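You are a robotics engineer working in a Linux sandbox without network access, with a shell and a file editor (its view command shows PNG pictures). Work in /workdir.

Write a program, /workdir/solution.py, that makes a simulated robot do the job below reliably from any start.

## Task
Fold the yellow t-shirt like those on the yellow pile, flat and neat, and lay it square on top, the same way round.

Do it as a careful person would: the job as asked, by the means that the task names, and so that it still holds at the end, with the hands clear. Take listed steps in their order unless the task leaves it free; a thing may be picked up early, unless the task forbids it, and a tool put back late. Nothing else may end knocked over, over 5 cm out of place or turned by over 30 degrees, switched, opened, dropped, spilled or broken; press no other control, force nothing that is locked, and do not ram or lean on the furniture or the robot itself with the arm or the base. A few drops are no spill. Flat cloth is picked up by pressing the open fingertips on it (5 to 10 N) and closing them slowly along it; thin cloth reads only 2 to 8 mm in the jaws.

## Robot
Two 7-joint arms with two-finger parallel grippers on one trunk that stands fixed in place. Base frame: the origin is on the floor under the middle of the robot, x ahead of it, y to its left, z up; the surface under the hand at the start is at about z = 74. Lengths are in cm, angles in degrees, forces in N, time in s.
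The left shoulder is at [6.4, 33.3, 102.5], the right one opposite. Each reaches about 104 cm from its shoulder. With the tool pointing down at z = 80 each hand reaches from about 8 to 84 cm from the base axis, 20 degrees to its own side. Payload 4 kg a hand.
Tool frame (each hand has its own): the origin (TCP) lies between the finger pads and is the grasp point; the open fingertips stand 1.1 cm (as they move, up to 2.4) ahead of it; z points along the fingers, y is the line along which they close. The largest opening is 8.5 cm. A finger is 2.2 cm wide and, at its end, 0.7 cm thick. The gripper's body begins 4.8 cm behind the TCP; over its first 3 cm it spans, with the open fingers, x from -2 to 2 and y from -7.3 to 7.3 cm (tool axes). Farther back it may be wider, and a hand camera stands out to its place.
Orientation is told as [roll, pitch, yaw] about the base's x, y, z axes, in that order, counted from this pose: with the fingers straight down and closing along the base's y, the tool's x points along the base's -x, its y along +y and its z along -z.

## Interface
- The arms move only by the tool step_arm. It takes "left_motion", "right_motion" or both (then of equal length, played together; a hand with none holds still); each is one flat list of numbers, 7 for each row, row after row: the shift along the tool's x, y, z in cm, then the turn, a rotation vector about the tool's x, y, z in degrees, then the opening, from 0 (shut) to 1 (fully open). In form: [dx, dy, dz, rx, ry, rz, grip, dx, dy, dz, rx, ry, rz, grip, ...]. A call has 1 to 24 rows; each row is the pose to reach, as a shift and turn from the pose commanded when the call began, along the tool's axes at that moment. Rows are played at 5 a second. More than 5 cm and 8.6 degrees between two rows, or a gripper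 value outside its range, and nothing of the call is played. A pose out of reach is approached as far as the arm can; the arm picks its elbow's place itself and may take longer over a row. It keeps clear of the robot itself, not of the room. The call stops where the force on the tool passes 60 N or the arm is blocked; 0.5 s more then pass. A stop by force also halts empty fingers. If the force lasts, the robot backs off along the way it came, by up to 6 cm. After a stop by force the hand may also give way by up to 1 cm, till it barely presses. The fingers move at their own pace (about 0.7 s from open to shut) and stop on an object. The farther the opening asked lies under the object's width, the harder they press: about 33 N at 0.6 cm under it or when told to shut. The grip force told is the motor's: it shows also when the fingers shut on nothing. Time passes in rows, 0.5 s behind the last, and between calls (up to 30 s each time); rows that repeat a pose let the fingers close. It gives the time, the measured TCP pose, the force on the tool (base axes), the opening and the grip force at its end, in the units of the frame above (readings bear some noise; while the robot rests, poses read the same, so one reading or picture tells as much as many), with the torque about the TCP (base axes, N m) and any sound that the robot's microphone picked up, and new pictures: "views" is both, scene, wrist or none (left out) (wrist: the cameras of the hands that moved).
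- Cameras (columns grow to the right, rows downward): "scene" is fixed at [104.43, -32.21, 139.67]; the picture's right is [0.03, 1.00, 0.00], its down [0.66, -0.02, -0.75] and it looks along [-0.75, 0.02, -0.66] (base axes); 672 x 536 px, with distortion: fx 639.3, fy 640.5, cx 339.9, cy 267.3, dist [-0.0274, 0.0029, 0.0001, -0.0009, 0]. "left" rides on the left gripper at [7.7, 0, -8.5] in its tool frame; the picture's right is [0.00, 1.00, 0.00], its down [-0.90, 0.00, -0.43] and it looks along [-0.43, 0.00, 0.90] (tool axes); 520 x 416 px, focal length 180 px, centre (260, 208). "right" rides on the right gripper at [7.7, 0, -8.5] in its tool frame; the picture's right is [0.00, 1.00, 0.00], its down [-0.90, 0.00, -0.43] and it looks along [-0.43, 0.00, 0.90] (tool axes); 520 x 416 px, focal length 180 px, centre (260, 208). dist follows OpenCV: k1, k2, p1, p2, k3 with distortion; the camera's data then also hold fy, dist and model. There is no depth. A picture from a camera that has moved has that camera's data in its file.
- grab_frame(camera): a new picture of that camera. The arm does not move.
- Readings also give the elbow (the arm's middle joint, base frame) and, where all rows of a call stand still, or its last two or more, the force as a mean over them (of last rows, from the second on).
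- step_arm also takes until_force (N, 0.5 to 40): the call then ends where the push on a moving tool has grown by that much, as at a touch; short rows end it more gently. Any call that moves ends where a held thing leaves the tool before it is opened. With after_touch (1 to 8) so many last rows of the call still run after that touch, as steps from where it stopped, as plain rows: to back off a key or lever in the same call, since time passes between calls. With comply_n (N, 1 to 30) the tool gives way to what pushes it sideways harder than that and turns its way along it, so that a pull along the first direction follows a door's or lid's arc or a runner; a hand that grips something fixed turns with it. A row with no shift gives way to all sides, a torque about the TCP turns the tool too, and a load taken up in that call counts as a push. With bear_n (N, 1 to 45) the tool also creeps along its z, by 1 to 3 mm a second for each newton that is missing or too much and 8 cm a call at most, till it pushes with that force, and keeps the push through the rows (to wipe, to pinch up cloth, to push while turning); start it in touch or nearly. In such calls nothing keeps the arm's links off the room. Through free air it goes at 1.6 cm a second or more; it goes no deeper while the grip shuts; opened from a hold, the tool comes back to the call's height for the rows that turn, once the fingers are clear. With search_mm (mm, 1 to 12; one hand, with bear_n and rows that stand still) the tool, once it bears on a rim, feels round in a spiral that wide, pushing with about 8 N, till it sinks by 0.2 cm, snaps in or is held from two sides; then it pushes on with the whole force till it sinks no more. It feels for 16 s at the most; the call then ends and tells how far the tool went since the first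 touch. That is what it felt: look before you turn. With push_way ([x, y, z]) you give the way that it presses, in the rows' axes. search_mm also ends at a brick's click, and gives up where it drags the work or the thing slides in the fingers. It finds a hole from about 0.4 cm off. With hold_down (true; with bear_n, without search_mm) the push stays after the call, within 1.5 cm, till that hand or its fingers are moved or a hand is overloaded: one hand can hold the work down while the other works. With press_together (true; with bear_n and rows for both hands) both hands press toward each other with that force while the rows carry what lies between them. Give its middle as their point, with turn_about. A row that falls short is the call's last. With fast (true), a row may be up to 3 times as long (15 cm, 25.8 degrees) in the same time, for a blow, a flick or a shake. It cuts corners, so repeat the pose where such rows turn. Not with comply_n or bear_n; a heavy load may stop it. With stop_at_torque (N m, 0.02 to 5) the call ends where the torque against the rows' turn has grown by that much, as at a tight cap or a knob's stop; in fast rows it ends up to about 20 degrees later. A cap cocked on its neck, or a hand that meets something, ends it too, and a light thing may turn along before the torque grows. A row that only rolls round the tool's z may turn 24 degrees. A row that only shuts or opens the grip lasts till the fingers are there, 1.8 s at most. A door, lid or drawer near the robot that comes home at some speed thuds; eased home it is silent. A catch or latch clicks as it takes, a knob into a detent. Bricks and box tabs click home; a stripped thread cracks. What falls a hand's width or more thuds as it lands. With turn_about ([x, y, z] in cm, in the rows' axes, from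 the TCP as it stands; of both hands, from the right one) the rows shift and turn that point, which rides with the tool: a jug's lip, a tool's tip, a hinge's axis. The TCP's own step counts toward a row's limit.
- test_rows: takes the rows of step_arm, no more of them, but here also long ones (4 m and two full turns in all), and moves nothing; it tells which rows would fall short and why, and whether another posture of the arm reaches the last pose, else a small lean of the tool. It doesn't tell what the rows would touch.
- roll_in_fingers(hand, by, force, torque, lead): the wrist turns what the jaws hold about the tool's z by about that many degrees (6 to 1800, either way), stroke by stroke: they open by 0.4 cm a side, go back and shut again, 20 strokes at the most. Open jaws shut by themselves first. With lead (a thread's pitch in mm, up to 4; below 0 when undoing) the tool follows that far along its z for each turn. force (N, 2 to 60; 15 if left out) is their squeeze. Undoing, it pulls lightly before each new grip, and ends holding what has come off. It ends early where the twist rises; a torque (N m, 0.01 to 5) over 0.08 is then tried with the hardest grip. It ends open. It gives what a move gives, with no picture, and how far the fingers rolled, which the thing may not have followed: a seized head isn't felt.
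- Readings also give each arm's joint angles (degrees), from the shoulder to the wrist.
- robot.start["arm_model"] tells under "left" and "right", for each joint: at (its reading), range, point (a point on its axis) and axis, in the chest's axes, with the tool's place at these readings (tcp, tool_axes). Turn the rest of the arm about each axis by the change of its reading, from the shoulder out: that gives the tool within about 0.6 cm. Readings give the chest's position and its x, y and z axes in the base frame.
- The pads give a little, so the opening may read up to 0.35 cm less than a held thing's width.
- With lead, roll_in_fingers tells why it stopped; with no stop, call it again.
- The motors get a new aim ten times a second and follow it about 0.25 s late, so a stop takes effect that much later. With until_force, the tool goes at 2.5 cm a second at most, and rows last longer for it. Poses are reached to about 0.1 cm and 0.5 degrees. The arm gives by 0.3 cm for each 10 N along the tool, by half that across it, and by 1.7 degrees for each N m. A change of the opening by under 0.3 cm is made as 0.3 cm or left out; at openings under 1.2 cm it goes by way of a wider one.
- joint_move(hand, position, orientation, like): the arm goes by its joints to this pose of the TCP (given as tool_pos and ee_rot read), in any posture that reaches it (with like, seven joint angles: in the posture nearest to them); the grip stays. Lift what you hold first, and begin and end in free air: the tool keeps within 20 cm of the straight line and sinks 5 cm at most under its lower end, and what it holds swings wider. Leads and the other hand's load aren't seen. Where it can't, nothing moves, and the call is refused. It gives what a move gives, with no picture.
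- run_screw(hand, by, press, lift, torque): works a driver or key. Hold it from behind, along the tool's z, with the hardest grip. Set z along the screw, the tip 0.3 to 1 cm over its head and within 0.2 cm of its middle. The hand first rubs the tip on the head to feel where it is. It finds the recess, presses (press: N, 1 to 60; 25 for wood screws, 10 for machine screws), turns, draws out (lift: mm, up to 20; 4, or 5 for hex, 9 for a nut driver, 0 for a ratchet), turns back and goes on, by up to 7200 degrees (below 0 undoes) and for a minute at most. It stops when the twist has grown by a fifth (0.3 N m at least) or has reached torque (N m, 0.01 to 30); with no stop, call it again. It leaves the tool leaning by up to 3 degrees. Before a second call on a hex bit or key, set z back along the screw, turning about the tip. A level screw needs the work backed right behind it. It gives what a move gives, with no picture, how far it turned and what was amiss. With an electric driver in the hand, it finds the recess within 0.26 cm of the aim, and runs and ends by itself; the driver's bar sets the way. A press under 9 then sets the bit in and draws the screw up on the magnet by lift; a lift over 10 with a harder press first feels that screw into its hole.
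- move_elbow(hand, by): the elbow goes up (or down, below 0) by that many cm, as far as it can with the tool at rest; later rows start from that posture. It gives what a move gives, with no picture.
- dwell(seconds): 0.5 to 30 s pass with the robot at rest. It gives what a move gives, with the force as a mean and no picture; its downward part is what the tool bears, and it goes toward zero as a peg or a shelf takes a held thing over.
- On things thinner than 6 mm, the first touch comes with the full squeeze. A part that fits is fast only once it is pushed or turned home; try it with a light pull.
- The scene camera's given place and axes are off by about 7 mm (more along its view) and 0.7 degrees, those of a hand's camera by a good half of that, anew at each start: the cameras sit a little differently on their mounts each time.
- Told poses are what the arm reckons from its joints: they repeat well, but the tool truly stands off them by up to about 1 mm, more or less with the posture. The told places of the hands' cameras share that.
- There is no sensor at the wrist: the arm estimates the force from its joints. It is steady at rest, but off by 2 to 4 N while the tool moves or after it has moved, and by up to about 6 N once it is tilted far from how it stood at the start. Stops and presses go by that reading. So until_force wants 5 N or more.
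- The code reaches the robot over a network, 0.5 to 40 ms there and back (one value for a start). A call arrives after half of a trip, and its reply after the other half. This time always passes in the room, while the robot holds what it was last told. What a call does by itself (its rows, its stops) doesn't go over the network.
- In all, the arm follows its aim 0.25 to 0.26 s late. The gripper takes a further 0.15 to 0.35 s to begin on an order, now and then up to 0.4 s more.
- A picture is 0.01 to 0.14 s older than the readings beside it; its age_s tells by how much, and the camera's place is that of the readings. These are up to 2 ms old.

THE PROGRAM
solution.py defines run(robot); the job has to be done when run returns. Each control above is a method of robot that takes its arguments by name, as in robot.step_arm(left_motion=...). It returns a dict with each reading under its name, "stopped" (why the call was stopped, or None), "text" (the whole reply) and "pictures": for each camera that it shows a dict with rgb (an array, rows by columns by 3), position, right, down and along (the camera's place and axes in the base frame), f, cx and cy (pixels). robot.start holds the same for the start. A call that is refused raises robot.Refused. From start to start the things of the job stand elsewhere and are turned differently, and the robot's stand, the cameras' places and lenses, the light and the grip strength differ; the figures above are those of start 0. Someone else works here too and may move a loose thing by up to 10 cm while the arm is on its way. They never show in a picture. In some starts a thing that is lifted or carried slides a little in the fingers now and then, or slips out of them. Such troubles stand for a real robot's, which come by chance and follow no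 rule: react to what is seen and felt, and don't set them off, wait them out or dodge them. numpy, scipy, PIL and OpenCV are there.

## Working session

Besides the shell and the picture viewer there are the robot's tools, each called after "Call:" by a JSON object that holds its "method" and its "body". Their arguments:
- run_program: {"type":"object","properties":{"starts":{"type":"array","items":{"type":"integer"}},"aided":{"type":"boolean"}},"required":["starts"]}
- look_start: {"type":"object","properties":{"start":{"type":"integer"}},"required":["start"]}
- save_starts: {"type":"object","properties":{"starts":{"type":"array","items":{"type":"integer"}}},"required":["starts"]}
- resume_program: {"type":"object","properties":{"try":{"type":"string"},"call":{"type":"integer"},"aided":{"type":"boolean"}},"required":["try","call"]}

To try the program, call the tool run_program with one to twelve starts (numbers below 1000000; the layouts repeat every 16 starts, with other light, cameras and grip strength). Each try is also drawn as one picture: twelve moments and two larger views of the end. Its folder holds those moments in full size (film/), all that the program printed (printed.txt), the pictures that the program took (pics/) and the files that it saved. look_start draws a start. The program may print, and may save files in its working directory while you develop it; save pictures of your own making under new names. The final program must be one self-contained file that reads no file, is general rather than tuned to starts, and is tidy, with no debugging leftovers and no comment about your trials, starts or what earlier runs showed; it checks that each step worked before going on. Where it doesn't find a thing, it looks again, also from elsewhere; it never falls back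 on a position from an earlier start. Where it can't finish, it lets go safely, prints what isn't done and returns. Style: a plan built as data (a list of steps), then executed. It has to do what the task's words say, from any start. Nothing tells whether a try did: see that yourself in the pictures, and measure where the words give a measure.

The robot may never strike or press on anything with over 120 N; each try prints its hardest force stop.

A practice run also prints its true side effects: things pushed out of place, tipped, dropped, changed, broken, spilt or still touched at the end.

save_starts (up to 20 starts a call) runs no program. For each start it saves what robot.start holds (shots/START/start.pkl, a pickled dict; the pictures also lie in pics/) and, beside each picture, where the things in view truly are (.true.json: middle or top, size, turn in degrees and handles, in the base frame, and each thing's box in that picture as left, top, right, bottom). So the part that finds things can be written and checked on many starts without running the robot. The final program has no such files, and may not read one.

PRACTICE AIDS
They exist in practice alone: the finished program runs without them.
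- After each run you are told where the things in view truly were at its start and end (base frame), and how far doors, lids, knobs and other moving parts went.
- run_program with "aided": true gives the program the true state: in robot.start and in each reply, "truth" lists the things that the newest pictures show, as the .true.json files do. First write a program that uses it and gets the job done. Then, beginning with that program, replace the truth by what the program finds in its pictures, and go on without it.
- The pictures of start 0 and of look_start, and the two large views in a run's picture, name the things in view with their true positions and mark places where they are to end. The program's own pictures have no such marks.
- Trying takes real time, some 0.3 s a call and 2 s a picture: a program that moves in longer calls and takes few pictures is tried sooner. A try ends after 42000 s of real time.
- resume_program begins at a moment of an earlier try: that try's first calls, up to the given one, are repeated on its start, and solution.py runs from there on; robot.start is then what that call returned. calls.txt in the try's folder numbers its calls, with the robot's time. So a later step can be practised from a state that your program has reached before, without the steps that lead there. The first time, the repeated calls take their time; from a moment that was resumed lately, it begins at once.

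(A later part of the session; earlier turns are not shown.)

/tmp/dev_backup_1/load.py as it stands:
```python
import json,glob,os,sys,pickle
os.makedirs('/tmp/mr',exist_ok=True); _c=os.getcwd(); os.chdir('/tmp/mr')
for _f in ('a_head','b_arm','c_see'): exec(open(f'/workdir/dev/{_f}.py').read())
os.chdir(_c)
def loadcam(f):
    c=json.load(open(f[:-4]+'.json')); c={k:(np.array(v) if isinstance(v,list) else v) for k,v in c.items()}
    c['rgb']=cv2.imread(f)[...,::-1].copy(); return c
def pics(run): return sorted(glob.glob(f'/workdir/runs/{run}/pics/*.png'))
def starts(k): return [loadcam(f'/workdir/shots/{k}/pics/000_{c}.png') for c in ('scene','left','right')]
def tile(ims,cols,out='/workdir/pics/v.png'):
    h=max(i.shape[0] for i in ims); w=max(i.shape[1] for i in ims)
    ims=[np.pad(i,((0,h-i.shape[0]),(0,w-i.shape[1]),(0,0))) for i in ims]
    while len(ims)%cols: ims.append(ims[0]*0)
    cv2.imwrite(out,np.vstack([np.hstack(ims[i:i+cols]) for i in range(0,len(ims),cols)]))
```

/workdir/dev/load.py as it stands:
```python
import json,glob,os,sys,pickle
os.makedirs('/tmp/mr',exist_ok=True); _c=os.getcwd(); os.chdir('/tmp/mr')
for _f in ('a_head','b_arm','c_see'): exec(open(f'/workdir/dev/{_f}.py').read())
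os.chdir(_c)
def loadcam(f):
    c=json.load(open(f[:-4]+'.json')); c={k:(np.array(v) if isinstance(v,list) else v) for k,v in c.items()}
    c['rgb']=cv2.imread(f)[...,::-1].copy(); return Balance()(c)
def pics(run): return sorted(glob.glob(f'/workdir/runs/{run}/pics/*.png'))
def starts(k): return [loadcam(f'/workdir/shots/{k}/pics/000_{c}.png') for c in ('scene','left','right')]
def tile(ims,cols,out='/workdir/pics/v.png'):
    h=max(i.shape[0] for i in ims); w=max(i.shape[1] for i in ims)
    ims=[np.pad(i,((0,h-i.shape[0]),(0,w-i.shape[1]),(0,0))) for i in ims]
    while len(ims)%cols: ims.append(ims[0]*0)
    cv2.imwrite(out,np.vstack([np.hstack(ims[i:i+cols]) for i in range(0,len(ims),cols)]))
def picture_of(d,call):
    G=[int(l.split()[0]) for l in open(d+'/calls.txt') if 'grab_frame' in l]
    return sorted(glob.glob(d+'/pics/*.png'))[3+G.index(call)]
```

```bash
cd /workdir && ls runs | grep ^018 && cat dev/brief.sh && bash dev/brief.sh 018 127 117 118 | cut -c1-330
```

```text
018_start108
018_start110
018_start112
018_start114
018_start116
018_start117
018_start118
018_start122
018_start123
018_start127
018_start131
018_start137
b=$1; shift
for s in "$@"; do echo "--- $s"; grep "^start\|SETBACK\|FLAT\|HALVED n\|holds\|tauten\|   corner\|   tail\|lead\|felt\|ON PILE\|SHORT\|Trace" runs/${b}_start$s/log.txt | sed 's/np.float64//g; s/ F \[.*\] w/ w/; s/ middle \[[^]]*\]//; s/; the commanded.*//' | cut -c1-175; done
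--- 127
start 1 {'margin': 3.4, 'least': 0.27, 'stop': 520}
   lead neck False
   tail 40.1 False
   tauten 38.8 -> 45.1 of 45.0 taut False w 0.29 0.23
   corner True [9.1, 23.5] 26.7 effort 0.0 area 833
   tauten 24.9 -> 28.9 of 30.5 taut True w 0.29 0.29
[65] t=138.6 FLAT top 0.80 max 2.3 low 2.56 wrinkles 0.29 area 1183 print 80 at [-0.1, 26.2] collar 2.0 turn -1 slack 1.00
   holds [('shoulder', (0.2), [[-13.2, 37.4], [13.4, 37.5]]), ('hem', (0.1), [[-9.9, 4.7], [11.5, 5.0]])]
   tauten 26.8 -> 30.5 of 30.5 taut False w 0.36 0.31
[80] t=173.5 FLAT top 0.36 max 0.7 low 0.68 wrinkles 0.20 area 1389 print 89 at [-0.6, 26.2] collar 0.0 turn -1 slack 1.15
[94] t=202.9 HALVED near 21.8 far [41.9, 42.4, 42.7, 41.9] sides [14.9, 16.7] crooked 0.09 wrinkles 0.09 print 85 collar 0.25
[100] t=205.8 HALVED near 21.8 far [42.0, 42.3, 42.7, 41.9] sides [15.3, 16.8] crooked 0.09 wrinkles 0.10 print 85 collar 0.25
[115] t=233.5 ON PILE x [-16.7, 13.9] y [-11.2, 12.5] half [9.4, 11.6] print off 1.2 0.3 collar 1.5 area 87 wrinkles 0.27 overlap [0.0, 0.0]
   SETBACK the shirt's face does not lie on the pile with its left side hanging over
   SETBACK stopped in row 6 (right hand): the held thing left the tool
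   lead neck True
   tail 38.6 False
   tauten 37.0 -> 44.7 of 45.0 taut True w 0.6 0.31
   corner True [12.3, 31.4] 32.8 effort 0.0 area 1039
   tauten 31.6 -> 35.1 of 35.1 taut False w 0.57 0.47
   SETBACK the cloth has slipped from the fingers
   lead neck True
   tail 42.1 False
   tauten 40.1 -> 45.0 of 45.0 taut False w 0.23 0.21
   corner True [12.0, 26.3] 28.3 effort 0.0 area 911
   tauten 26.8 -> 30.3 of 30.5 taut False w 0.23 0.21
[218] t=432.9 FLAT top 1.24 max 3.0 low 1.84 wrinkles 0.43 area 1175 print 83 at [-0.8, 26.6] collar -1.5 turn -5 slack 1.00
   holds [('shoulder', (0.2), [[-12.8, 32.7], [12.9, 36.7]]), ('hem', (0.1), [[-11.9, 3.2], [13.8, 6.2]])]
   tauten 26.1 -> 30.5 of 30.5 taut False w 0.36 0.31
[233] t=464.0 FLAT top 1.34 max 5.2 low 1.93 wrinkles 0.20 area 1259 print 75 at [-0.2, 29.2] collar -0.75 turn -0 slack 1.15
   holds [('hem', (0.0), [[-13.7, 5.0], [14.2, 5.9]]), ('shoulder', (0.2), [[-14.3, 38.2], [14.2, 38.0]])]
   tauten 27.5 -> 30.8 of 31.0 taut False w 0.39 0.23
[247] t=497.6 FLAT top 0.19 max 0.6 low 0.51 wrinkles 0.10 area 1382 print 91 at [0.4, 26.7] collar 0.0 turn -1 slack 1.30
--- 117
start 2 {'margin': 3.4, 'least': 0.38, 'stop': 520}
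   lead neck False
   tail 41.2 False
   tauten 39.6 -> 44.9 of 45.0 taut False w 0.28 0.21
   corner True [14.1, 21.4] 22.6 effort 0.0 area 796
   tauten 20.8 -> 24.4 of 30.5 taut True w 0.23 0.28
[55] t=105.6 FLAT top 0.80 max 1.8 low 1.60 wrinkles 0.22 area 1245 print 90 at [-0.6, 25.6] collar 0.75 turn 8 slack 1.00
   holds [('shoulder', (0.2), [[-13.3, 36.7], [13.4, 36.0]]), ('hem', (0.2), [[-12.7, 3.9], [8.8, 1.4]])]
   tauten 26.8 -> 30.4 of 30.5 taut False w 0.39 0.28
[70] t=138.6 FLAT top 0.22 max 0.5 low 0.58 wrinkles 0.07 area 1365 print 92 at [-0.0, 26.3] collar -0.25 turn -1 slack 1.15
[84] t=168.6 HALVED near 20.7 far [40.6, 42.9, 42.7, 39.9] sides [16.7, 16.0] crooked 0.07 wrinkles 0.02 print 91 collar 0.75
[101] t=197.4 HALVED near 20.6 far [40.3, 42.7, 42.4, 39.8] sides [16.8, 16.0] crooked 0.08 wrinkles 0.02 print 90 collar 0.5
[120] t=230.0 ON PILE x [-17.0, 10.6] y [-11.5, 11.7] half [9.4, 11.6] print off 1.5 0.6 collar 1.2 area 94 wrinkles 0.07 overlap [0.0, 0.0]
[142] t=261.8 ON PILE x [-9.3, 12.3] y [-11.4, 12.9] half [9.4, 11.6] print off 1.1 2.9 collar -1.4 area 104 wrinkles 0.13 overlap [0.7, 1.7]
   felt [1.1, 1.2, 0.7, 0.7]
[163] t=293.9 ON PILE x [-9.4, 12.1] y [-11.4, 13.1] half [9.4, 11.6] print off 0.9 2.6 collar -0.6 area 92 wrinkles 0.08 overlap [0.8, 1.5]
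   SETBACK the shirt does not lie neatly on the pile
   tail 26.7 True
   tail 39.0 True
   tail 44.2 False
   tauten 42.3 -> 45.0 of 45.0 taut False w 0.32 0.21
   corner False [-1.6, 22.2] 32.4 effort 0.0 area 662
   tauten 31.3 -> 34.6 of 34.8 taut False w 0.32 0.37
[253] t=478.0 FLAT top 1.05 max 4.4 low 4.89 wrinkles 0.13 area 1149 print 0 at [1.4, 24.9] collar 0.25 turn -69 slack 1.00
   SETBACK the shirt does not lie open and face up
   lead neck True
   tail 34.0 False
   tauten 32.3 -> 40.3 of 40.3 taut False w 0.23 0.37
--- 118
start 0 {'margin': 1.9, 'least': 0.27, 'stop': 520}
   lead neck False
   tail 38.5 False
   tauten 36.6 -> 42.8 of 44.6 taut True w 0.32 0.21
   corner True [10.5, 25.0] 27.0 effort 0.0 area 877
   tauten 25.3 -> 30.0 of 30.5 taut False w 0.32 0.29
[54] t=104.2 FLAT top 0.51 max 1.8 low 1.19 wrinkles 0.13 area 1340 print 91 at [0.3, 25.9] collar 0.5 turn 2 slack 1.00
   holds [('shoulder', (0.5), [[-13.4, 35.9], [13.4, 37.4]]), ('hem', (0.1), [[-12.1, 3.8], [12.6, 2.0]])]
   tauten 27.0 -> 29.7 of 30.5 taut True w 0.32 0.29
[70] t=137.3 FLAT top 0.40 max 1.2 low 0.37 wrinkles 0.12 area 1402 print 91 at [0.2, 26.5] collar 0.75 turn -4 slack 1.15
[84] t=169.5 HALVED near 21.6 far [42.0, 43.5, 43.3, 41.3] sides [16.6, 15.3] crooked 0.17 wrinkles 0.03 print 86 collar -0.25
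[99] t=192.1 HALVED near 21.3 far [41.8, 43.2, 43.1, 41.4] sides [16.5, 15.2] crooked 0.17 wrinkles 0.04 print 87 collar -0.75
[118] t=222.0 ON PILE x [-17.8, 11.5] y [-11.0, 12.2] half [9.4, 11.7] print off 1.0 1.3 collar 1.0 area 94 wrinkles 0.03 overlap [0.0, 0.0]
[135] t=247.2 ON PILE x [-8.3, 11.5] y [-13.2, 11.6] half [9.4, 11.7] print off 0.2 0.6 collar -0.3 area 95 wrinkles 0.08 overlap [1.5, 0.4]
   felt [0.9, 0.9, 0.5, 0.7]
[156] t=280.9 ON PILE x [-8.3, 11.5] y [-13.0, 11.8] half [9.4, 11.7] print off 0.4 0.7 collar 0.1 area 88 wrinkles 0.13 overlap [1.4, 0.3]
   SETBACK the shirt does not lie neatly on the pile
   tail 31.4 True
   tail 47.0 False
   tauten 45.3 -> 46.3 of 45.0 taut False w 0.25 0.25
   corner False [11.2, 32.0] 34.0 effort 0.0 area 1130
[215] t=390.8 FLAT top 1.45 max 4.4 low 6.24 wrinkles 0.11 area 1150 print 0 at [-0.0, 25.2] collar -0.5 turn -160 slack 1.00
   SETBACK the shirt does not lie open and face up
   lead neck True
   tail 41.9 False
   tauten 40.2 -> 44.9 of 45.0 taut False w 0.25 0.21
   corner True [18.1, 23.1] 23.5 effort 0.0 area 1114
   tauten 21.7 -> 26.8 of 30.5 taut True w 0.25 0.25
[261] t=481.1 FLAT top 0.60 max 1.1 low 1.48 wrinkles 0.08 area 1272 print 0 at [0.4, 22.2] collar -1.0 turn 2 slack 1.00
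   SETBACK the shirt does not lie open and face up
   lead neck True
   tail 35.8 False
   tauten 34.0 -> 42.0 of 42.0 taut False w 0.25 0.32
```

```bash
cd /workdir && for d in runs/018_*; do echo $d $(stat -c '%y' $d/log.txt | cut -c6-19) first $(ls -tr $d/pics | head -1 | xargs -I{} stat -c '%y' $d/pics/{} | cut -c6-19) film $(stat -c '%y' $d/film.png | cut -c6-19) $(tail -1 $d/log.txt | cut -c1-40); done; nproc; uptime
```

```text
runs/018_start108 12-31 03:11:52 first 01-01 00:00:00 film 01-01 00:00:00 END 333.7 []
runs/018_start110 12-31 03:33:55 first 01-01 00:00:00 film 01-01 00:00:00 END 399.2 []
runs/018_start112 12-31 02:50:26 first 01-01 00:00:00 film 01-01 00:00:00 END 249.8 []
runs/018_start114 12-31 03:02:11 first 01-01 00:00:00 film 01-01 00:00:00 END 297.1 []
runs/018_start116 12-31 03:15:26 first 01-01 00:00:00 film 01-01 00:00:00 END 356.5 []
runs/018_start117 12-31 04:18:50 first 01-01 00:00:00 film 01-01 00:00:00 END (cut)
runs/018_start118 12-31 04:23:12 first 01-01 00:00:00 film 01-01 00:00:00 END (cut)
runs/018_start122 12-31 03:14:30 first 01-01 00:00:00 film 01-01 00:00:00 END 358.6 []
runs/018_start123 12-31 03:12:28 first 01-01 00:00:00 film 01-01 00:00:00 END 324.1 []
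runs/018_start127 12-31 04:19:04 first 01-01 00:00:00 film 01-01 00:00:00 END (cut)
runs/018_start131 12-31 03:10:37 first 01-01 00:00:00 film 01-01 00:00:00 END 325.5 []
runs/018_start137 12-31 03:20:36 first 01-01 00:00:00 film 01-01 00:00:00 END 362.8 []
2
 12:56:10 up 1 day, 20:26,  0 users,  load average: 0.00, 0.00, 0.00
```

```bash
cd /workdir && for s in 112 114 131 137 122 127 117 118 116 110 123 108; do echo "--- $s"; grep "^start\|SETBACK\|HALVED n\|felt\|ON PILE\|SHORT\|Trace\|edge\|overhang\|held at" runs/018_start$s/log.txt | sed 's/np.float64//g' | cut -c1-200; done
```

```text
--- 112
start 2 {'margin': 3.4, 'least': 0.38, 'stop': 520}
[83] t=163.7 HALVED near 22.6 far [45.8, 45.6, 44.9, 44.5] sides [18.6, 16.5] crooked 0.05 wrinkles 0.07 print 80 collar 0.25
[89] t=167.8 HALVED near 22.7 far [45.8, 45.5, 44.8, 44.4] sides [18.2, 16.3] crooked 0.06 wrinkles 0.06 print 80 collar 0.25
   held at [[7.3, 24.8], [7.5, 41.1]] middle 34.1
[103] t=194.9 ON PILE x [-17.8, 8.9] y [-12.0, 11.3] half [9.5, 11.8] print off 0.9 0.7 collar 0.2 area 85 wrinkles 0.11 overlap [0.0, 0.0]
   held at [[-4.7, -8.5], [-4.7, 5.7]]
   edge [2.3, 2.2, 2.0, 2.0, 1.8, 1.6, 1.5, 1.4, 1.4, 1.3] swivel 4.0 truth [([42.9, -56.4, 79.2], -59.0), ([43.0, -57.6, 77.1], -59.0), ([43.3, -56.6, 75.0], -62.0)]
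   overhang 0.3
[120] t=219.3 ON PILE x [-8.9, 8.7] y [-12.1, 11.0] half [9.5, 11.8] print off -0.5 0.1 collar -0.8 area 77 wrinkles 0.17 overlap [0.0, -0.2]
   felt [1.0, 0.8, 0.8, 0.9]
   overhang 0.1
[141] t=249.8 ON PILE x [-8.9, 8.7] y [-12.0, 11.1] half [9.5, 11.8] print off -0.4 0.2 collar -0.6 area 77 wrinkles 0.17 overlap [0.0, 0.1]
--- 114
start 0 {'margin': 1.9, 'least': 0.27, 'stop': 520}
[84] t=169.2 HALVED near 21.7 far [42.8, 44.0, 43.6, 43.3] sides [16.3, 17.0] crooked 0.04 wrinkles 0.03 print 87 collar 0.0
[99] t=193.1 HALVED near 21.7 far [42.9, 43.9, 43.7, 43.3] sides [16.4, 17.1] crooked 0.07 wrinkles 0.04 print 88 collar -0.25
   held at [[7.1, 23.9], [7.0, 41.6]] middle 32.8
[113] t=219.7 ON PILE x [-18.4, 8.9] y [-11.7, 11.9] half [9.6, 11.9] print off 1.0 0.4 collar 1.5 area 98 wrinkles 0.05 overlap [0.0, 0.0]
   held at [[-4.8, -8.5], [-4.8, 8.7]]
   edge [1.8, 1.7, 1.7, 1.7, 1.5, 1.5, 1.2, 1.3, 1.2, 1.2] swivel 1.4 truth [([40.5, -49.7, 79.2], -76.0), ([40.8, -50.2, 77.1], -75.0), ([41.2, -50.4, 75.0], -78.0)]
   overhang 0.3
[131] t=243.7 ON PILE x [-8.8, 8.6] y [-12.2, 11.9] half [9.6, 11.9] print off 0.4 0.3 collar 1.4 area 98 wrinkles 0.13 overlap [0.1, 0.4]
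   felt [1.0, 0.9, 0.7, 0.8]
   overhang 0.1
[152] t=271.9 ON PILE x [-8.9, 9.0] y [-12.0, 11.7] half [9.6, 11.9] print off 0.4 0.4 collar 1.7 area 95 wrinkles 0.11 overlap [0.1, 0.4]
--- 131
start 1 {'margin': 3.4, 'least': 0.27, 'stop': 520}
[85] t=187.0 HALVED near 21.1 far [42.1, 42.2, 43.1, 41.1] sides [16.7, 16.7] crooked 0.03 wrinkles 0.09 print 90 collar -0.25
[101] t=213.4 HALVED near 21.1 far [42.1, 42.3, 43.1, 40.9] sides [16.6, 16.7] crooked 0.05 wrinkles 0.09 print 90 collar -0.25
   held at [[7.4, 23.3], [7.1, 40.3]] middle 32.5
[115] t=242.6 ON PILE x [-18.3, 9.4] y [-12.2, 12.2] half [9.6, 11.9] print off 1.3 0.6 collar 1.0 area 104 wrinkles 0.04 overlap [0.0, 0.0]
   held at [[-4.8, -8.7], [-4.7, 6.3]]
   edge [2.8, 2.7, 2.7, 2.6, 2.5, 2.5, 2.3, 2.1, 2.1, 2.1] swivel 1.7 truth [([39.6, -50.8, 79.2], -57.0), ([40.3, -51.6, 77.1], -58.0), ([40.8, -51.7, 75.0], -60.0)]
   overhang 2.2
[132] t=266.6 ON PILE x [-8.4, 9.4] y [-14.1, 11.9] half [9.6, 11.9] print off 0.2 0.1 collar -0.1 area 106 wrinkles 0.12 overlap [0.9, 0.6]
   felt [1.3, 1.1, 1.1, 1.1]
   overhang 1.9
[154] t=300.1 ON PILE x [-8.6, 9.5] y [-13.7, 12.1] half [9.6, 11.9] print off 0.2 0.4 collar 0.2 area 86 wrinkles 0.16 overlap [0.9, 0.4]
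--- 137
start 0 {'margin': 1.9, 'least': 0.27, 'stop': 520}
[84] t=176.9 HALVED near 21.9 far [43.6, 43.7, 43.0, 41.1] sides [16.1, 16.4] crooked 0.03 wrinkles 0.06 print 83 collar -0.5
[111] t=230.2 HALVED near 22.0 far [43.6, 43.7, 43.0, 41.4] sides [16.2, 16.3] crooked 0.05 wrinkles 0.04 print 84 collar -0.5
   held at [[6.9, 24.2], [6.7, 41.7]] middle 32.9
[125] t=256.0 ON PILE x [-17.4, 9.3] y [-10.9, 11.2] half [9.4, 11.6] print off 0.9 0.5 collar 1.6 area 89 wrinkles 0.07 overlap [0.0, 0.0]
   held at [[-4.8, -8.3], [-4.7, 8.7]]
   edge [0.9, 0.8, 0.9, 0.7, 0.6, 0.5, 0.5, 0.4, 0.4, 0.3] swivel 0.7 truth [([43.8, -53.5, 79.2], -57.0), ([43.9, -54.7, 77.1], -56.0), ([43.9, -54.7, 75.0], -56.0)]
   overhang 0.9
[142] t=279.4 ON PILE x [-8.4, 8.5] y [-12.6, 10.5] half [9.4, 11.6] print off 0.1 0.5 collar 0.8 area 99 wrinkles 0.24 overlap [0.1, -0.1]
   felt [0.9, 0.8, 1.0, 0.8]
   overhang 0.7
[162] t=308.8 ON PILE x [-8.5, 8.8] y [-12.4, 11.1] half [9.4, 11.6] print off -0.0 0.7 collar 0.2 area 89 wrinkles 0.11 overlap [0.2, 0.3]
--- 122
start 2 {'margin': 3.4, 'least': 0.38, 'stop': 520}
[94] t=187.8 HALVED near 20.2 far [40.3, 42.0, 43.1, 40.2] sides [15.5, 16.3] crooked 0.10 wrinkles 0.02 print 90 collar 0.75
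[112] t=223.9 HALVED near 20.3 far [40.3, 42.2, 43.1, 40.3] sides [15.4, 16.2] crooked 0.09 wrinkles 0.02 print 92 collar 0.75
   held at [[7.2, 22.4], [8.2, 39.0]] middle 32.1
[128] t=264.2 ON PILE x [-18.0, 8.8] y [-10.8, 12.3] half [9.4, 11.7] print off -0.3 1.5 collar 0.2 area 97 wrinkles 0.02 overlap [0.0, 0.0]
   held at [[-4.2, -8.2], [-4.2, 7.0]]
   edge [2.3, 2.3, 2.3, 2.2, 2.0, 2.1, 1.8, 1.6, 1.6, 1.7] swivel 2.1 truth [([67.4, -29.6, 79.2], -12.0), ([68.2, -29.4, 77.1], -13.0), ([67.9, -30.0, 75.0], -11.0)]
   overhang 0.2
[150] t=298.5 ON PILE x [-9.1, 9.2] y [-11.2, 11.9] half [9.4, 11.7] print off -2.4 1.8 collar -1.6 area 94 wrinkles 0.20 overlap [0.1, 0.7]
   felt [1.1, 1.1, 0.7, 0.8]
   overhang 0.6
[171] t=329.1 ON PILE x [-8.9, 9.2] y [-11.1, 12.3] half [9.4, 11.7] print off -1.6 1.8 collar -0.6 area 91 wrinkles 0.11 overlap [0.3, 1.1]
--- 127
start 1 {'margin': 3.4, 'least': 0.27, 'stop': 520}
[94] t=202.9 HALVED near 21.8 far [41.9, 42.4, 42.7, 41.9] sides [14.9, 16.7] crooked 0.09 wrinkles 0.09 print 85 collar 0.25
[100] t=205.8 HALVED near 21.8 far [42.0, 42.3, 42.7, 41.9] sides [15.3, 16.8] crooked 0.09 wrinkles 0.10 print 85 collar 0.25
   held at [[7.3, 23.9], [7.7, 41.6]] middle 32.8
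[115] t=233.5 ON PILE x [-16.7, 13.9] y [-11.2, 12.5] half [9.4, 11.6] print off 1.2 0.3 collar 1.5 area 87 wrinkles 0.27 overlap [0.0, 0.0]
   SETBACK the shirt's face does not lie on the pile with its left side hanging over
   SETBACK stopped in row 6 (right hand): the held thing left the tool; the commanded pose is now the measured one
   SETBACK the cloth has slipped from the fingers
--- 117
start 2 {'margin': 3.4, 'least': 0.38, 'stop': 520}
[84] t=168.6 HALVED near 20.7 far [40.6, 42.9, 42.7, 39.9] sides [16.7, 16.0] crooked 0.07 wrinkles 0.02 print 91 collar 0.75
[101] t=197.4 HALVED near 20.6 far [40.3, 42.7, 42.4, 39.8] sides [16.8, 16.0] crooked 0.08 wrinkles 0.02 print 90 collar 0.5
   held at [[6.9, 23.9], [7.9, 39.2]] middle 32.2
[120] t=230.0 ON PILE x [-17.0, 10.6] y [-11.5, 11.7] half [9.4, 11.6] print off 1.5 0.6 collar 1.2 area 94 wrinkles 0.07 overlap [0.0, 0.0]
   held at [[-4.7, -9.1], [-4.2, 6.0]]
   edge [3.9, 3.7, 3.6, 3.5, 3.5, 3.4, 3.3, 3.4, 3.2, 3.3] swivel 0.0 truth [([47.7, -53.9, 79.2], -35.0), ([48.8, -54.4, 77.1], -35.0), ([48.4, -54.0, 75.0], -35.0)]
   overhang 2.9
[142] t=261.8 ON PILE x [-9.3, 12.3] y [-11.4, 12.9] half [9.4, 11.6] print off 1.1 2.9 collar -1.4 area 104 wrinkles 0.13 overlap [0.7, 1.7]
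   felt [1.1, 1.2, 0.7, 0.7]
   overhang 2.8
[163] t=293.9 ON PILE x [-9.4, 12.1] y [-11.4, 13.1] half [9.4, 11.6] print off 0.9 2.6 collar -0.6 area 92 wrinkles 0.08 overlap [0.8, 1.5]
   SETBACK the shirt does not lie neatly on the pile
   SETBACK the shirt does not lie open and face up
--- 118
start 0 {'margin': 1.9, 'least': 0.27, 'stop': 520}
[84] t=169.5 HALVED near 21.6 far [42.0, 43.5, 43.3, 41.3] sides [16.6, 15.3] crooked 0.17 wrinkles 0.03 print 86 collar -0.25
[99] t=192.1 HALVED near 21.3 far [41.8, 43.2, 43.1, 41.4] sides [16.5, 15.2] crooked 0.17 wrinkles 0.04 print 87 collar -0.75
   held at [[6.8, 24.5], [6.5, 40.6]] middle 32.6
[118] t=222.0 ON PILE x [-17.8, 11.5] y [-11.0, 12.2] half [9.4, 11.7] print off 1.0 1.3 collar 1.0 area 94 wrinkles 0.03 overlap [0.0, 0.0]
   held at [[-4.8, -8.7], [-4.8, 9.4]]
   edge [0.8, 0.9, 0.8, 0.8, 0.7, 0.6, 0.5, 0.4, 0.5, 0.4] swivel 0.3 truth [([40.5, -50.5, 79.2], -39.0), ([41.8, -51.0, 77.1], -38.0), ([42.2, -51.0, 75.0], -41.0)]
   overhang 2.1
[135] t=247.2 ON PILE x [-8.3, 11.5] y [-13.2, 11.6] half [9.4, 11.7] print off 0.2 0.6 collar -0.3 area 95 wrinkles 0.08 overlap [1.5, 0.4]
   felt [0.9, 0.9, 0.5, 0.7]
   overhang 2.0
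[156] t=280.9 ON PILE x [-8.3, 11.5] y [-13.0, 11.8] half [9.4, 11.7] print off 0.4 0.7 collar 0.1 area 88 wrinkles 0.13 overlap [1.4, 0.3]
   SETBACK the shirt does not lie neatly on the pile
   SETBACK the shirt does not lie open and face up
   SETBACK the shirt does not lie open and face up
--- 116
start 1 {'margin': 3.4, 'least': 0.27, 'stop': 520}
[83] t=161.3 HALVED near 22.2 far [43.7, 44.2, 44.0, 41.9] sides [16.6, 15.6] crooked 0.10 wrinkles 0.03 print 81 collar -0.25
[110] t=213.9 HALVED near 22.2 far [43.8, 44.2, 44.1, 41.9] sides [16.6, 15.6] crooked 0.12 wrinkles 0.03 print 80 collar -0.25
   held at [[6.8, 24.9], [7.0, 41.7]] middle 33.2
[124] t=241.5 ON PILE x [-18.0, 8.4] y [-10.4, 11.1] half [9.3, 11.6] print off 0.1 0.8 collar 0.8 area 81 wrinkles 0.04 overlap [0.0, 0.0]
   held at [[-4.2, -8.0], [-4.7, 6.8]]
   edge [1.8, 1.9, 1.8, 1.7, 1.6, 1.5, 1.4, 1.4, 1.5, 1.4] swivel 0.0 truth [([47.1, -52.0, 79.2], -51.0), ([47.5, -52.9, 77.1], -50.0), ([47.7, -52.9, 75.0], -51.0)]
   overhang 0.2
[146] t=276.5 ON PILE x [-9.5, 8.5] y [-11.4, 11.5] half [9.3, 11.6] print off -1.5 0.7 collar -0.8 area 88 wrinkles 0.06 overlap [-0.4, 0.2]
   felt [0.9, 0.9, 0.5, 0.7]
   overhang 0.3
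[167] t=307.4 ON PILE x [-9.6, 8.4] y [-10.9, 10.8] half [9.3, 11.6] print off -1.5 0.9 collar -1.2 area 84 wrinkles 0.16 overlap [-0.4, 0.2]
--- 110
start 0 {'margin': 1.9, 'least': 0.27, 'stop': 520}
[116] t=257.4 HALVED near 21.7 far [41.6, 43.6, 41.7, 41.1] sides [16.3, 15.7] crooked 0.08 wrinkles 0.04 print 85 collar -0.5
[132] t=286.9 HALVED near 21.7 far [41.6, 43.6, 41.7, 41.1] sides [16.4, 15.8] crooked 0.10 wrinkles 0.04 print 85 collar -0.5
   held at [[6.8, 24.8], [6.8, 41.3]] middle 32.8
[146] t=315.5 ON PILE x [-17.8, 9.4] y [-10.5, 11.8] half [9.2, 11.4] print off 0.1 1.1 collar 0.6 area 88 wrinkles 0.04 overlap [0.0, 0.0]
   held at [[-4.8, -8.6], [-4.6, 9.3]]
   edge [15.5, 14.1, 1.2, 1.1, 1.0, 1.0, 0.8, 0.7, 0.7, 0.6] swivel 1.8 truth [([46.1, -53.6, 79.2], -38.0), ([47.2, -54.1, 77.1], -38.0), ([46.7, -53.8, 75.0], -38.0)]
   overhang 1.0
[163] t=334.4 ON PILE x [-8.4, 8.3] y [-12.4, 11.0] half [9.2, 11.4] print off -1.2 0.5 collar -1.4 area 94 wrinkles 0.05 overlap [-0.1, -0.1]
   felt [0.8, 0.8, 0.6, 0.7]
   overhang 0.2
[184] t=367.7 ON PILE x [-8.3, 8.5] y [-11.6, 11.1] half [9.2, 11.4] print off -0.8 0.7 collar -0.8 area 89 wrinkles 0.11 overlap [-0.0, 0.1]
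--- 123
start 1 {'margin': 3.4, 'least': 0.27, 'stop': 520}
[84] t=165.6 HALVED near 22.2 far [43.7, 43.8, 43.6, 42.8] sides [16.4, 16.7] crooked 0.11 wrinkles 0.04 print 84 collar 0.5
[99] t=191.6 HALVED near 22.2 far [43.7, 43.8, 43.7, 42.9] sides [16.3, 16.8] crooked 0.10 wrinkles 0.05 print 85 collar 0.75
   held at [[7.2, 24.9], [8.2, 41.1]] middle 33.1
[120] t=235.4 ON PILE x [-17.5, 10.3] y [-11.7, 10.8] half [9.5, 11.8] print off 2.3 0.1 collar 0.6 area 87 wrinkles 0.10 overlap [0.0, 0.0]
   held at [[-4.9, -8.6], [-4.7, 6.3]]
   edge [1.3, 1.3, 1.4, 1.2, 1.2, 1.0, 1.1, 1.0, 0.9, 0.9] swivel 0.1 truth [([38.3, -49.9, 79.2], -71.0), ([38.7, -50.5, 77.1], -70.0), ([39.3, -50.5, 75.0], -73.0)]
   overhang 2.0
[139] t=264.6 ON PILE x [-9.7, 9.0] y [-13.8, 10.6] half [9.5, 11.8] print off 1.0 -0.3 collar -0.5 area 101 wrinkles 0.16 overlap [0.3, -0.5]
   felt [0.9, 0.7, 0.7, 0.8]
   overhang 1.7
[161] t=295.9 ON PILE x [-9.8, 8.9] y [-13.5, 10.8] half [9.5, 11.8] print off 0.5 0.1 collar -0.7 area 89 wrinkles 0.20 overlap [0.3, -0.4]
--- 108
start 1 {'margin': 3.4, 'least': 0.27, 'stop': 520}
[97] t=206.3 HALVED near 22.0 far [43.3, 43.5, 43.0, 42.7] sides [15.3, 17.0] crooked 0.07 wrinkles 0.07 print 84 collar 0.25
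[112] t=229.0 HALVED near 21.9 far [43.4, 43.5, 43.2, 42.5] sides [15.4, 17.1] crooked 0.08 wrinkles 0.07 print 86 collar 0.5
   held at [[7.1, 24.2], [7.9, 41.1]] middle 32.9
[126] t=255.4 ON PILE x [-17.1, 10.1] y [-10.9, 11.8] half [9.4, 11.7] print off 0.7 0.7 collar 1.4 area 86 wrinkles 0.04 overlap [0.0, 0.0]
   held at [[-4.6, -8.4], [-4.8, 6.8]]
   edge [0.2, 0.1, 0.1, -0.0, -0.0, -0.2, -0.2, -0.4, -0.4, -0.3] swivel 0.2 truth [([40.4, -53.8, 79.2], -57.0), ([40.3, -55.1, 77.1], -55.0), ([40.9, -55.1, 75.0], -58.0)]
   overhang 0.1
[143] t=277.3 ON PILE x [-8.7, 9.5] y [-11.8, 11.7] half [9.4, 11.7] print off -0.3 0.2 collar 0.2 area 88 wrinkles 0.11 overlap [0.6, 0.1]
   felt [1.0, 1.0, 0.8, 0.9]
   overhang 0.4
[164] t=308.8 ON PILE x [-8.6, 9.7] y [-11.2, 11.5] half [9.4, 11.7] print off 0.3 0.3 collar 0.3 area 84 wrinkles 0.16 overlap [0.7, 0.3]
```

```bash
cd /workdir && cat dev/during.py dev/onpile.py dev/side.py dev/ann2.py; ls runs/018_start127 | head -40; ls runs/018_start127/pics | wc -l
```

```text
exec(open('/workdir/dev/load.py').read())
import re
ims=[]; B=sys.argv[1]; step=sys.argv[2]; cam=sys.argv[3]
for k in sys.argv[4:]:
    d=f'/workdir/runs/{B}_start{k}'; L=open(d+'/log.txt').read().replace('np.float64','').split('\n')
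    A=[int(l.split()[0]) for l in open(d+'/calls.txt') if 'grab_frame' in l]; G=[g for g in A if cam in picture_of(d,g)[-12:]]
    steps=[(re.match(r'== (.*) t=',l).group(1),int(l.split()[-1])) for l in L if l.startswith('== ')]
    piles=[(int(re.match(r'\[(\d+)',l).group(1)),l) for l in L if re.match(r'\[\d+\] t=\S+ pile',l)]
    i=[i for i,(s,c) in enumerate(steps) if s.startswith(step)][-1]; c0,c1=steps[i][1],steps[i+1][1]
    pl=[l for c,l in piles if c<c0][-1]; o=np.array(eval(re.search(r'pile (\[.*?\])',pl)[1]))
    for g in ([x for x in G if c0-1<=x<=c1+1]+[None]*5)[:5]:
        if g is None: ims.append(np.zeros((300,380,3),np.uint8)); continue
        shot=loadcam(picture_of(d,g))
        if cam=='scene':
            p=project(shot,above(o,10)); dist=apart(above(o,5),shot['position']); r=22/dist*shot['f']; s=190/r
            im=cv2.warpAffine(shot['rgb'][...,::-1],np.array([[s,0,190-s*p[0]],[0,s,150-s*p[1]]]),(380,300),flags=cv2.INTER_CUBIC)
        else: im=cv2.resize(shot['rgb'][...,::-1],(380,300))
        cv2.putText(im,f'{k} {g}',(3,14),0,.5,(255,255,255),1); ims.append(im)
tile(ims,5)
exec(open('/workdir/dev/load.py').read())
import re,ast
ims=[]; B=sys.argv[1]; sc=float(sys.argv[2]); which=[int(c) for c in sys.argv[3]]
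for k in sys.argv[4:]:
    d=f'/workdir/runs/{B}_start{k}'; L=open(d+'/log.txt').read().replace('np.float64','').split('\n')
    G=[int(l.split()[0]) for l in open(d+'/calls.txt') if 'grab_frame' in l]; G=[g for g in G if 'right' in picture_of(d,g)[-12:]]
    steps=[(re.match(r'== (.*) t=',l).group(1),int(l.split()[-1])) for l in L if l.startswith('== ')]
    piles=[(int(re.match(r'\[(\d+)',l).group(1)),l) for l in L if re.match(r'\[\d+\] t=\S+ pile',l)]
    c0=[c for s,c in steps if s.startswith('check the first')][-1]; c1=[c for s,c in steps if s.startswith('pat')][-1]; c2=[c for s,c in steps if s.startswith('check the shirt on')][-1]
    pl=[l for c,l in piles if c<c0][-1]
    m=re.search(r'pile (\[.*?\]) (\S+) .* size (\[.*?\]) misfit \S+ top (\S+) truth (.*)',pl); est=Frame(np.array(eval(m[1])),way(float(m[2]))); half=np.array(eval(m[3]))/2+(0.45,0.6); top=float(m[4])
    tr=eval(m[5]); t=max(tr,key=lambda q:q[0][2]); true=Frame(np.array(t[0][:2]),way(t[1]))
    print(k,'estimate in true frame',r1(true.own(est.origin)),round(wrap(angle(est.up)-angle(true.up)),1),'half',r1(half))
    for j,(c,h) in enumerate(((c0,1.2),(c1,1.5),(c2,1.5))):
        if j not in which: continue
        g=[x for x in G if x>c][0]; shot=loadcam(picture_of(d,g))
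        v=View(shot,est.origin,top+h,22,lambda level: apart(level[...,:2],est.origin)<21)
        x,y=est.own(v.grid.xy[v.print]); rx,ry=est.own(v.rim); sh=Frame(est.at(x.mean(),y.max()-EARS),est.up); col=v.collar(sh)
        print(f'   {j} x {r1([rx.min(),rx.max()])} y {r1([ry.min(),ry.max()])} print x {x.mean():.1f} ears {y.max():.1f} collar {x.mean()+col:.1f} area {v.area(v.print):.0f} wrinkles {v.wrinkles(est,16,-10,6):.2f} overhang {(np.abs(est.own(v.rim)).max(1)-half).max():.1f}')
        X,Y=np.meshgrid(np.arange(-22,16,1/sc),np.arange(17,-17,-1/sc)); im=sample(shot,above(true.at(X,Y),top+h),shot['rgb'])[...,::-1].copy()
        px=lambda a,b:(int((a+22)*sc),int((17-b)*sc))
        cv2.rectangle(im,px(-9.45,11.45),px(9.45,-11.45),(255,0,255),1); cv2.putText(im,f'{k} {j}',(3,14),0,.5,(255,255,255),1); ims.append(im)
tile(ims,min(len(ims),int(1900/(38*sc))//len(which)*len(which)))
exec(open('/workdir/dev/load.py').read())
import re
ims=[]; B=sys.argv[1]
for k in sys.argv[2:]:
    d=f'/workdir/runs/{B}_start{k}'; L=open(d+'/log.txt').read().replace('np.float64','').split('\n')
    A=[int(l.split()[0]) for l in open(d+'/calls.txt') if 'grab_frame' in l]; G=[g for g in A if 'scene' in picture_of(d,g)[-12:]]
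    steps=[(re.match(r'== (.*) t=',l).group(1),int(l.split()[-1])) for l in L if l.startswith('== ')]
    piles=[(int(re.match(r'\[(\d+)',l).group(1)),l) for l in L if re.match(r'\[\d+\] t=\S+ pile',l)]
    c0=[c for s,c in steps if s.startswith('check the first')][-1]; c2=[c for s,c in steps if s.startswith('check the shirt on')][-1]
    pl=[l for c,l in piles if c<c0][-1]; o=np.array(eval(re.search(r'pile (\[.*?\])',pl)[1]))
    for g in ([x for x in G if x>c0][0],[x for x in G if x>c2][0]):
        shot=loadcam(picture_of(d,g)); p=project(shot,above(o,5)); dist=apart(above(o,5),shot['position']); r=20/dist*shot['f']; s=230/r
        im=cv2.warpAffine(shot['rgb'][...,::-1],np.array([[s,0,230-s*p[0]],[0,s,180-s*p[1]]]),(460,360),flags=cv2.INTER_CUBIC); cv2.putText(im,f'{k} {g}',(3,14),0,.5,(255,255,255),1); ims.append(im)
tile(ims,4)
# usage: ann2.py BATCH kinds cols scale start:maxcall|start:a-b ...
exec(open('/workdir/dev/load.py').read())
import re,ast
ims=[]; sc=float(sys.argv[4])
for spec in sys.argv[5:]:
    k,rng=(spec.split(':')+['9999'])[:2]; a,b=([0]+[int(x) for x in rng.split('-')])[-2:]
    d=f'/workdir/runs/{sys.argv[1]}_start{k}'
    T=[l for l in open(d+'/log.txt') if l.startswith('   truth')]
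    fs=[f for f in sorted(glob.glob(d+'/v*.png')) if not f.endswith('pile.png')]
    for f,l in zip(fs,T):
        c=int(os.path.basename(f)[1:4])
        if f[:-4].split('_')[-1] not in sys.argv[2].split(',') or not a<=c<=b: continue
        own=ast.literal_eval(re.search(r'own (\[\[.*?\]\])',l).group(1)); neck=ast.literal_eval(re.search(r'neck (\[\[.*?\]\])',l).group(1)); im=cv2.imread(f)
        im=cv2.resize(im,None,fx=sc,fy=sc,interpolation=cv2.INTER_CUBIC)
        for p,t in zip(own+neck,('h','H','S','s','n')):
            q=(int((p[0]+32)*5*sc),int((54-p[1]-20*('stacked' in f))*5*sc)); cv2.circle(im,q,2,(0,0,255),-1); cv2.putText(im,t,(q[0]+3,q[1]),0,.5,(0,0,200),1)
        cv2.putText(im,k+' '+os.path.basename(f)[1:-4],(3,14),0,.5,(255,255,255),1)
        ims.append(im)
tile(ims,int(sys.argv[3])); print(len(ims))
calls.txt
film
film.png
log.txt
map.png
pics
printed.txt
solution.py
v011_pile.png
v021_pile.png
v023_tip.png
v033_tail.png
v049_corner.png
v065_flat.png
v080_flat.png
v094_halved.png
v097_pile.png
v100_halved.png
v115_stacked.png
v132_tip.png
v142_tail.png
v158_corner.png
v176_tip.png
v186_tail.png
v202_corner.png
v218_flat.png
v233_flat.png
v247_flat.png
134
```

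```bash
cd /workdir && python3 - <<'E'
import cv2,glob,numpy as np
rows=[]
for s in (127,117,118,131,123,112):
    fs=sorted(glob.glob(f'runs/018_start{s}/v*_halved.png'))[1:2]+sorted(glob.glob(f'runs/018_start{s}/v*_stacked.png'))[:3]
    ims=[cv2.imread(f) for f in fs]
    ims=[im[20:260,40:280] for im in ims]
    ims=[cv2.resize(im,(330,330)) for im in ims]
    while len(ims)<4: ims.append(np.zeros_like(ims[0]))
    cv2.putText(ims[0],str(s),(5,20),0,0.7,(0,0,0),2)
    rows.append(np.hstack(ims))
cv2.imwrite('pics/v.png',np.vstack(rows[:3])); cv2.imwrite('pics/v2.png',np.vstack(rows[3:]))
E
```

```text
(no output)
```

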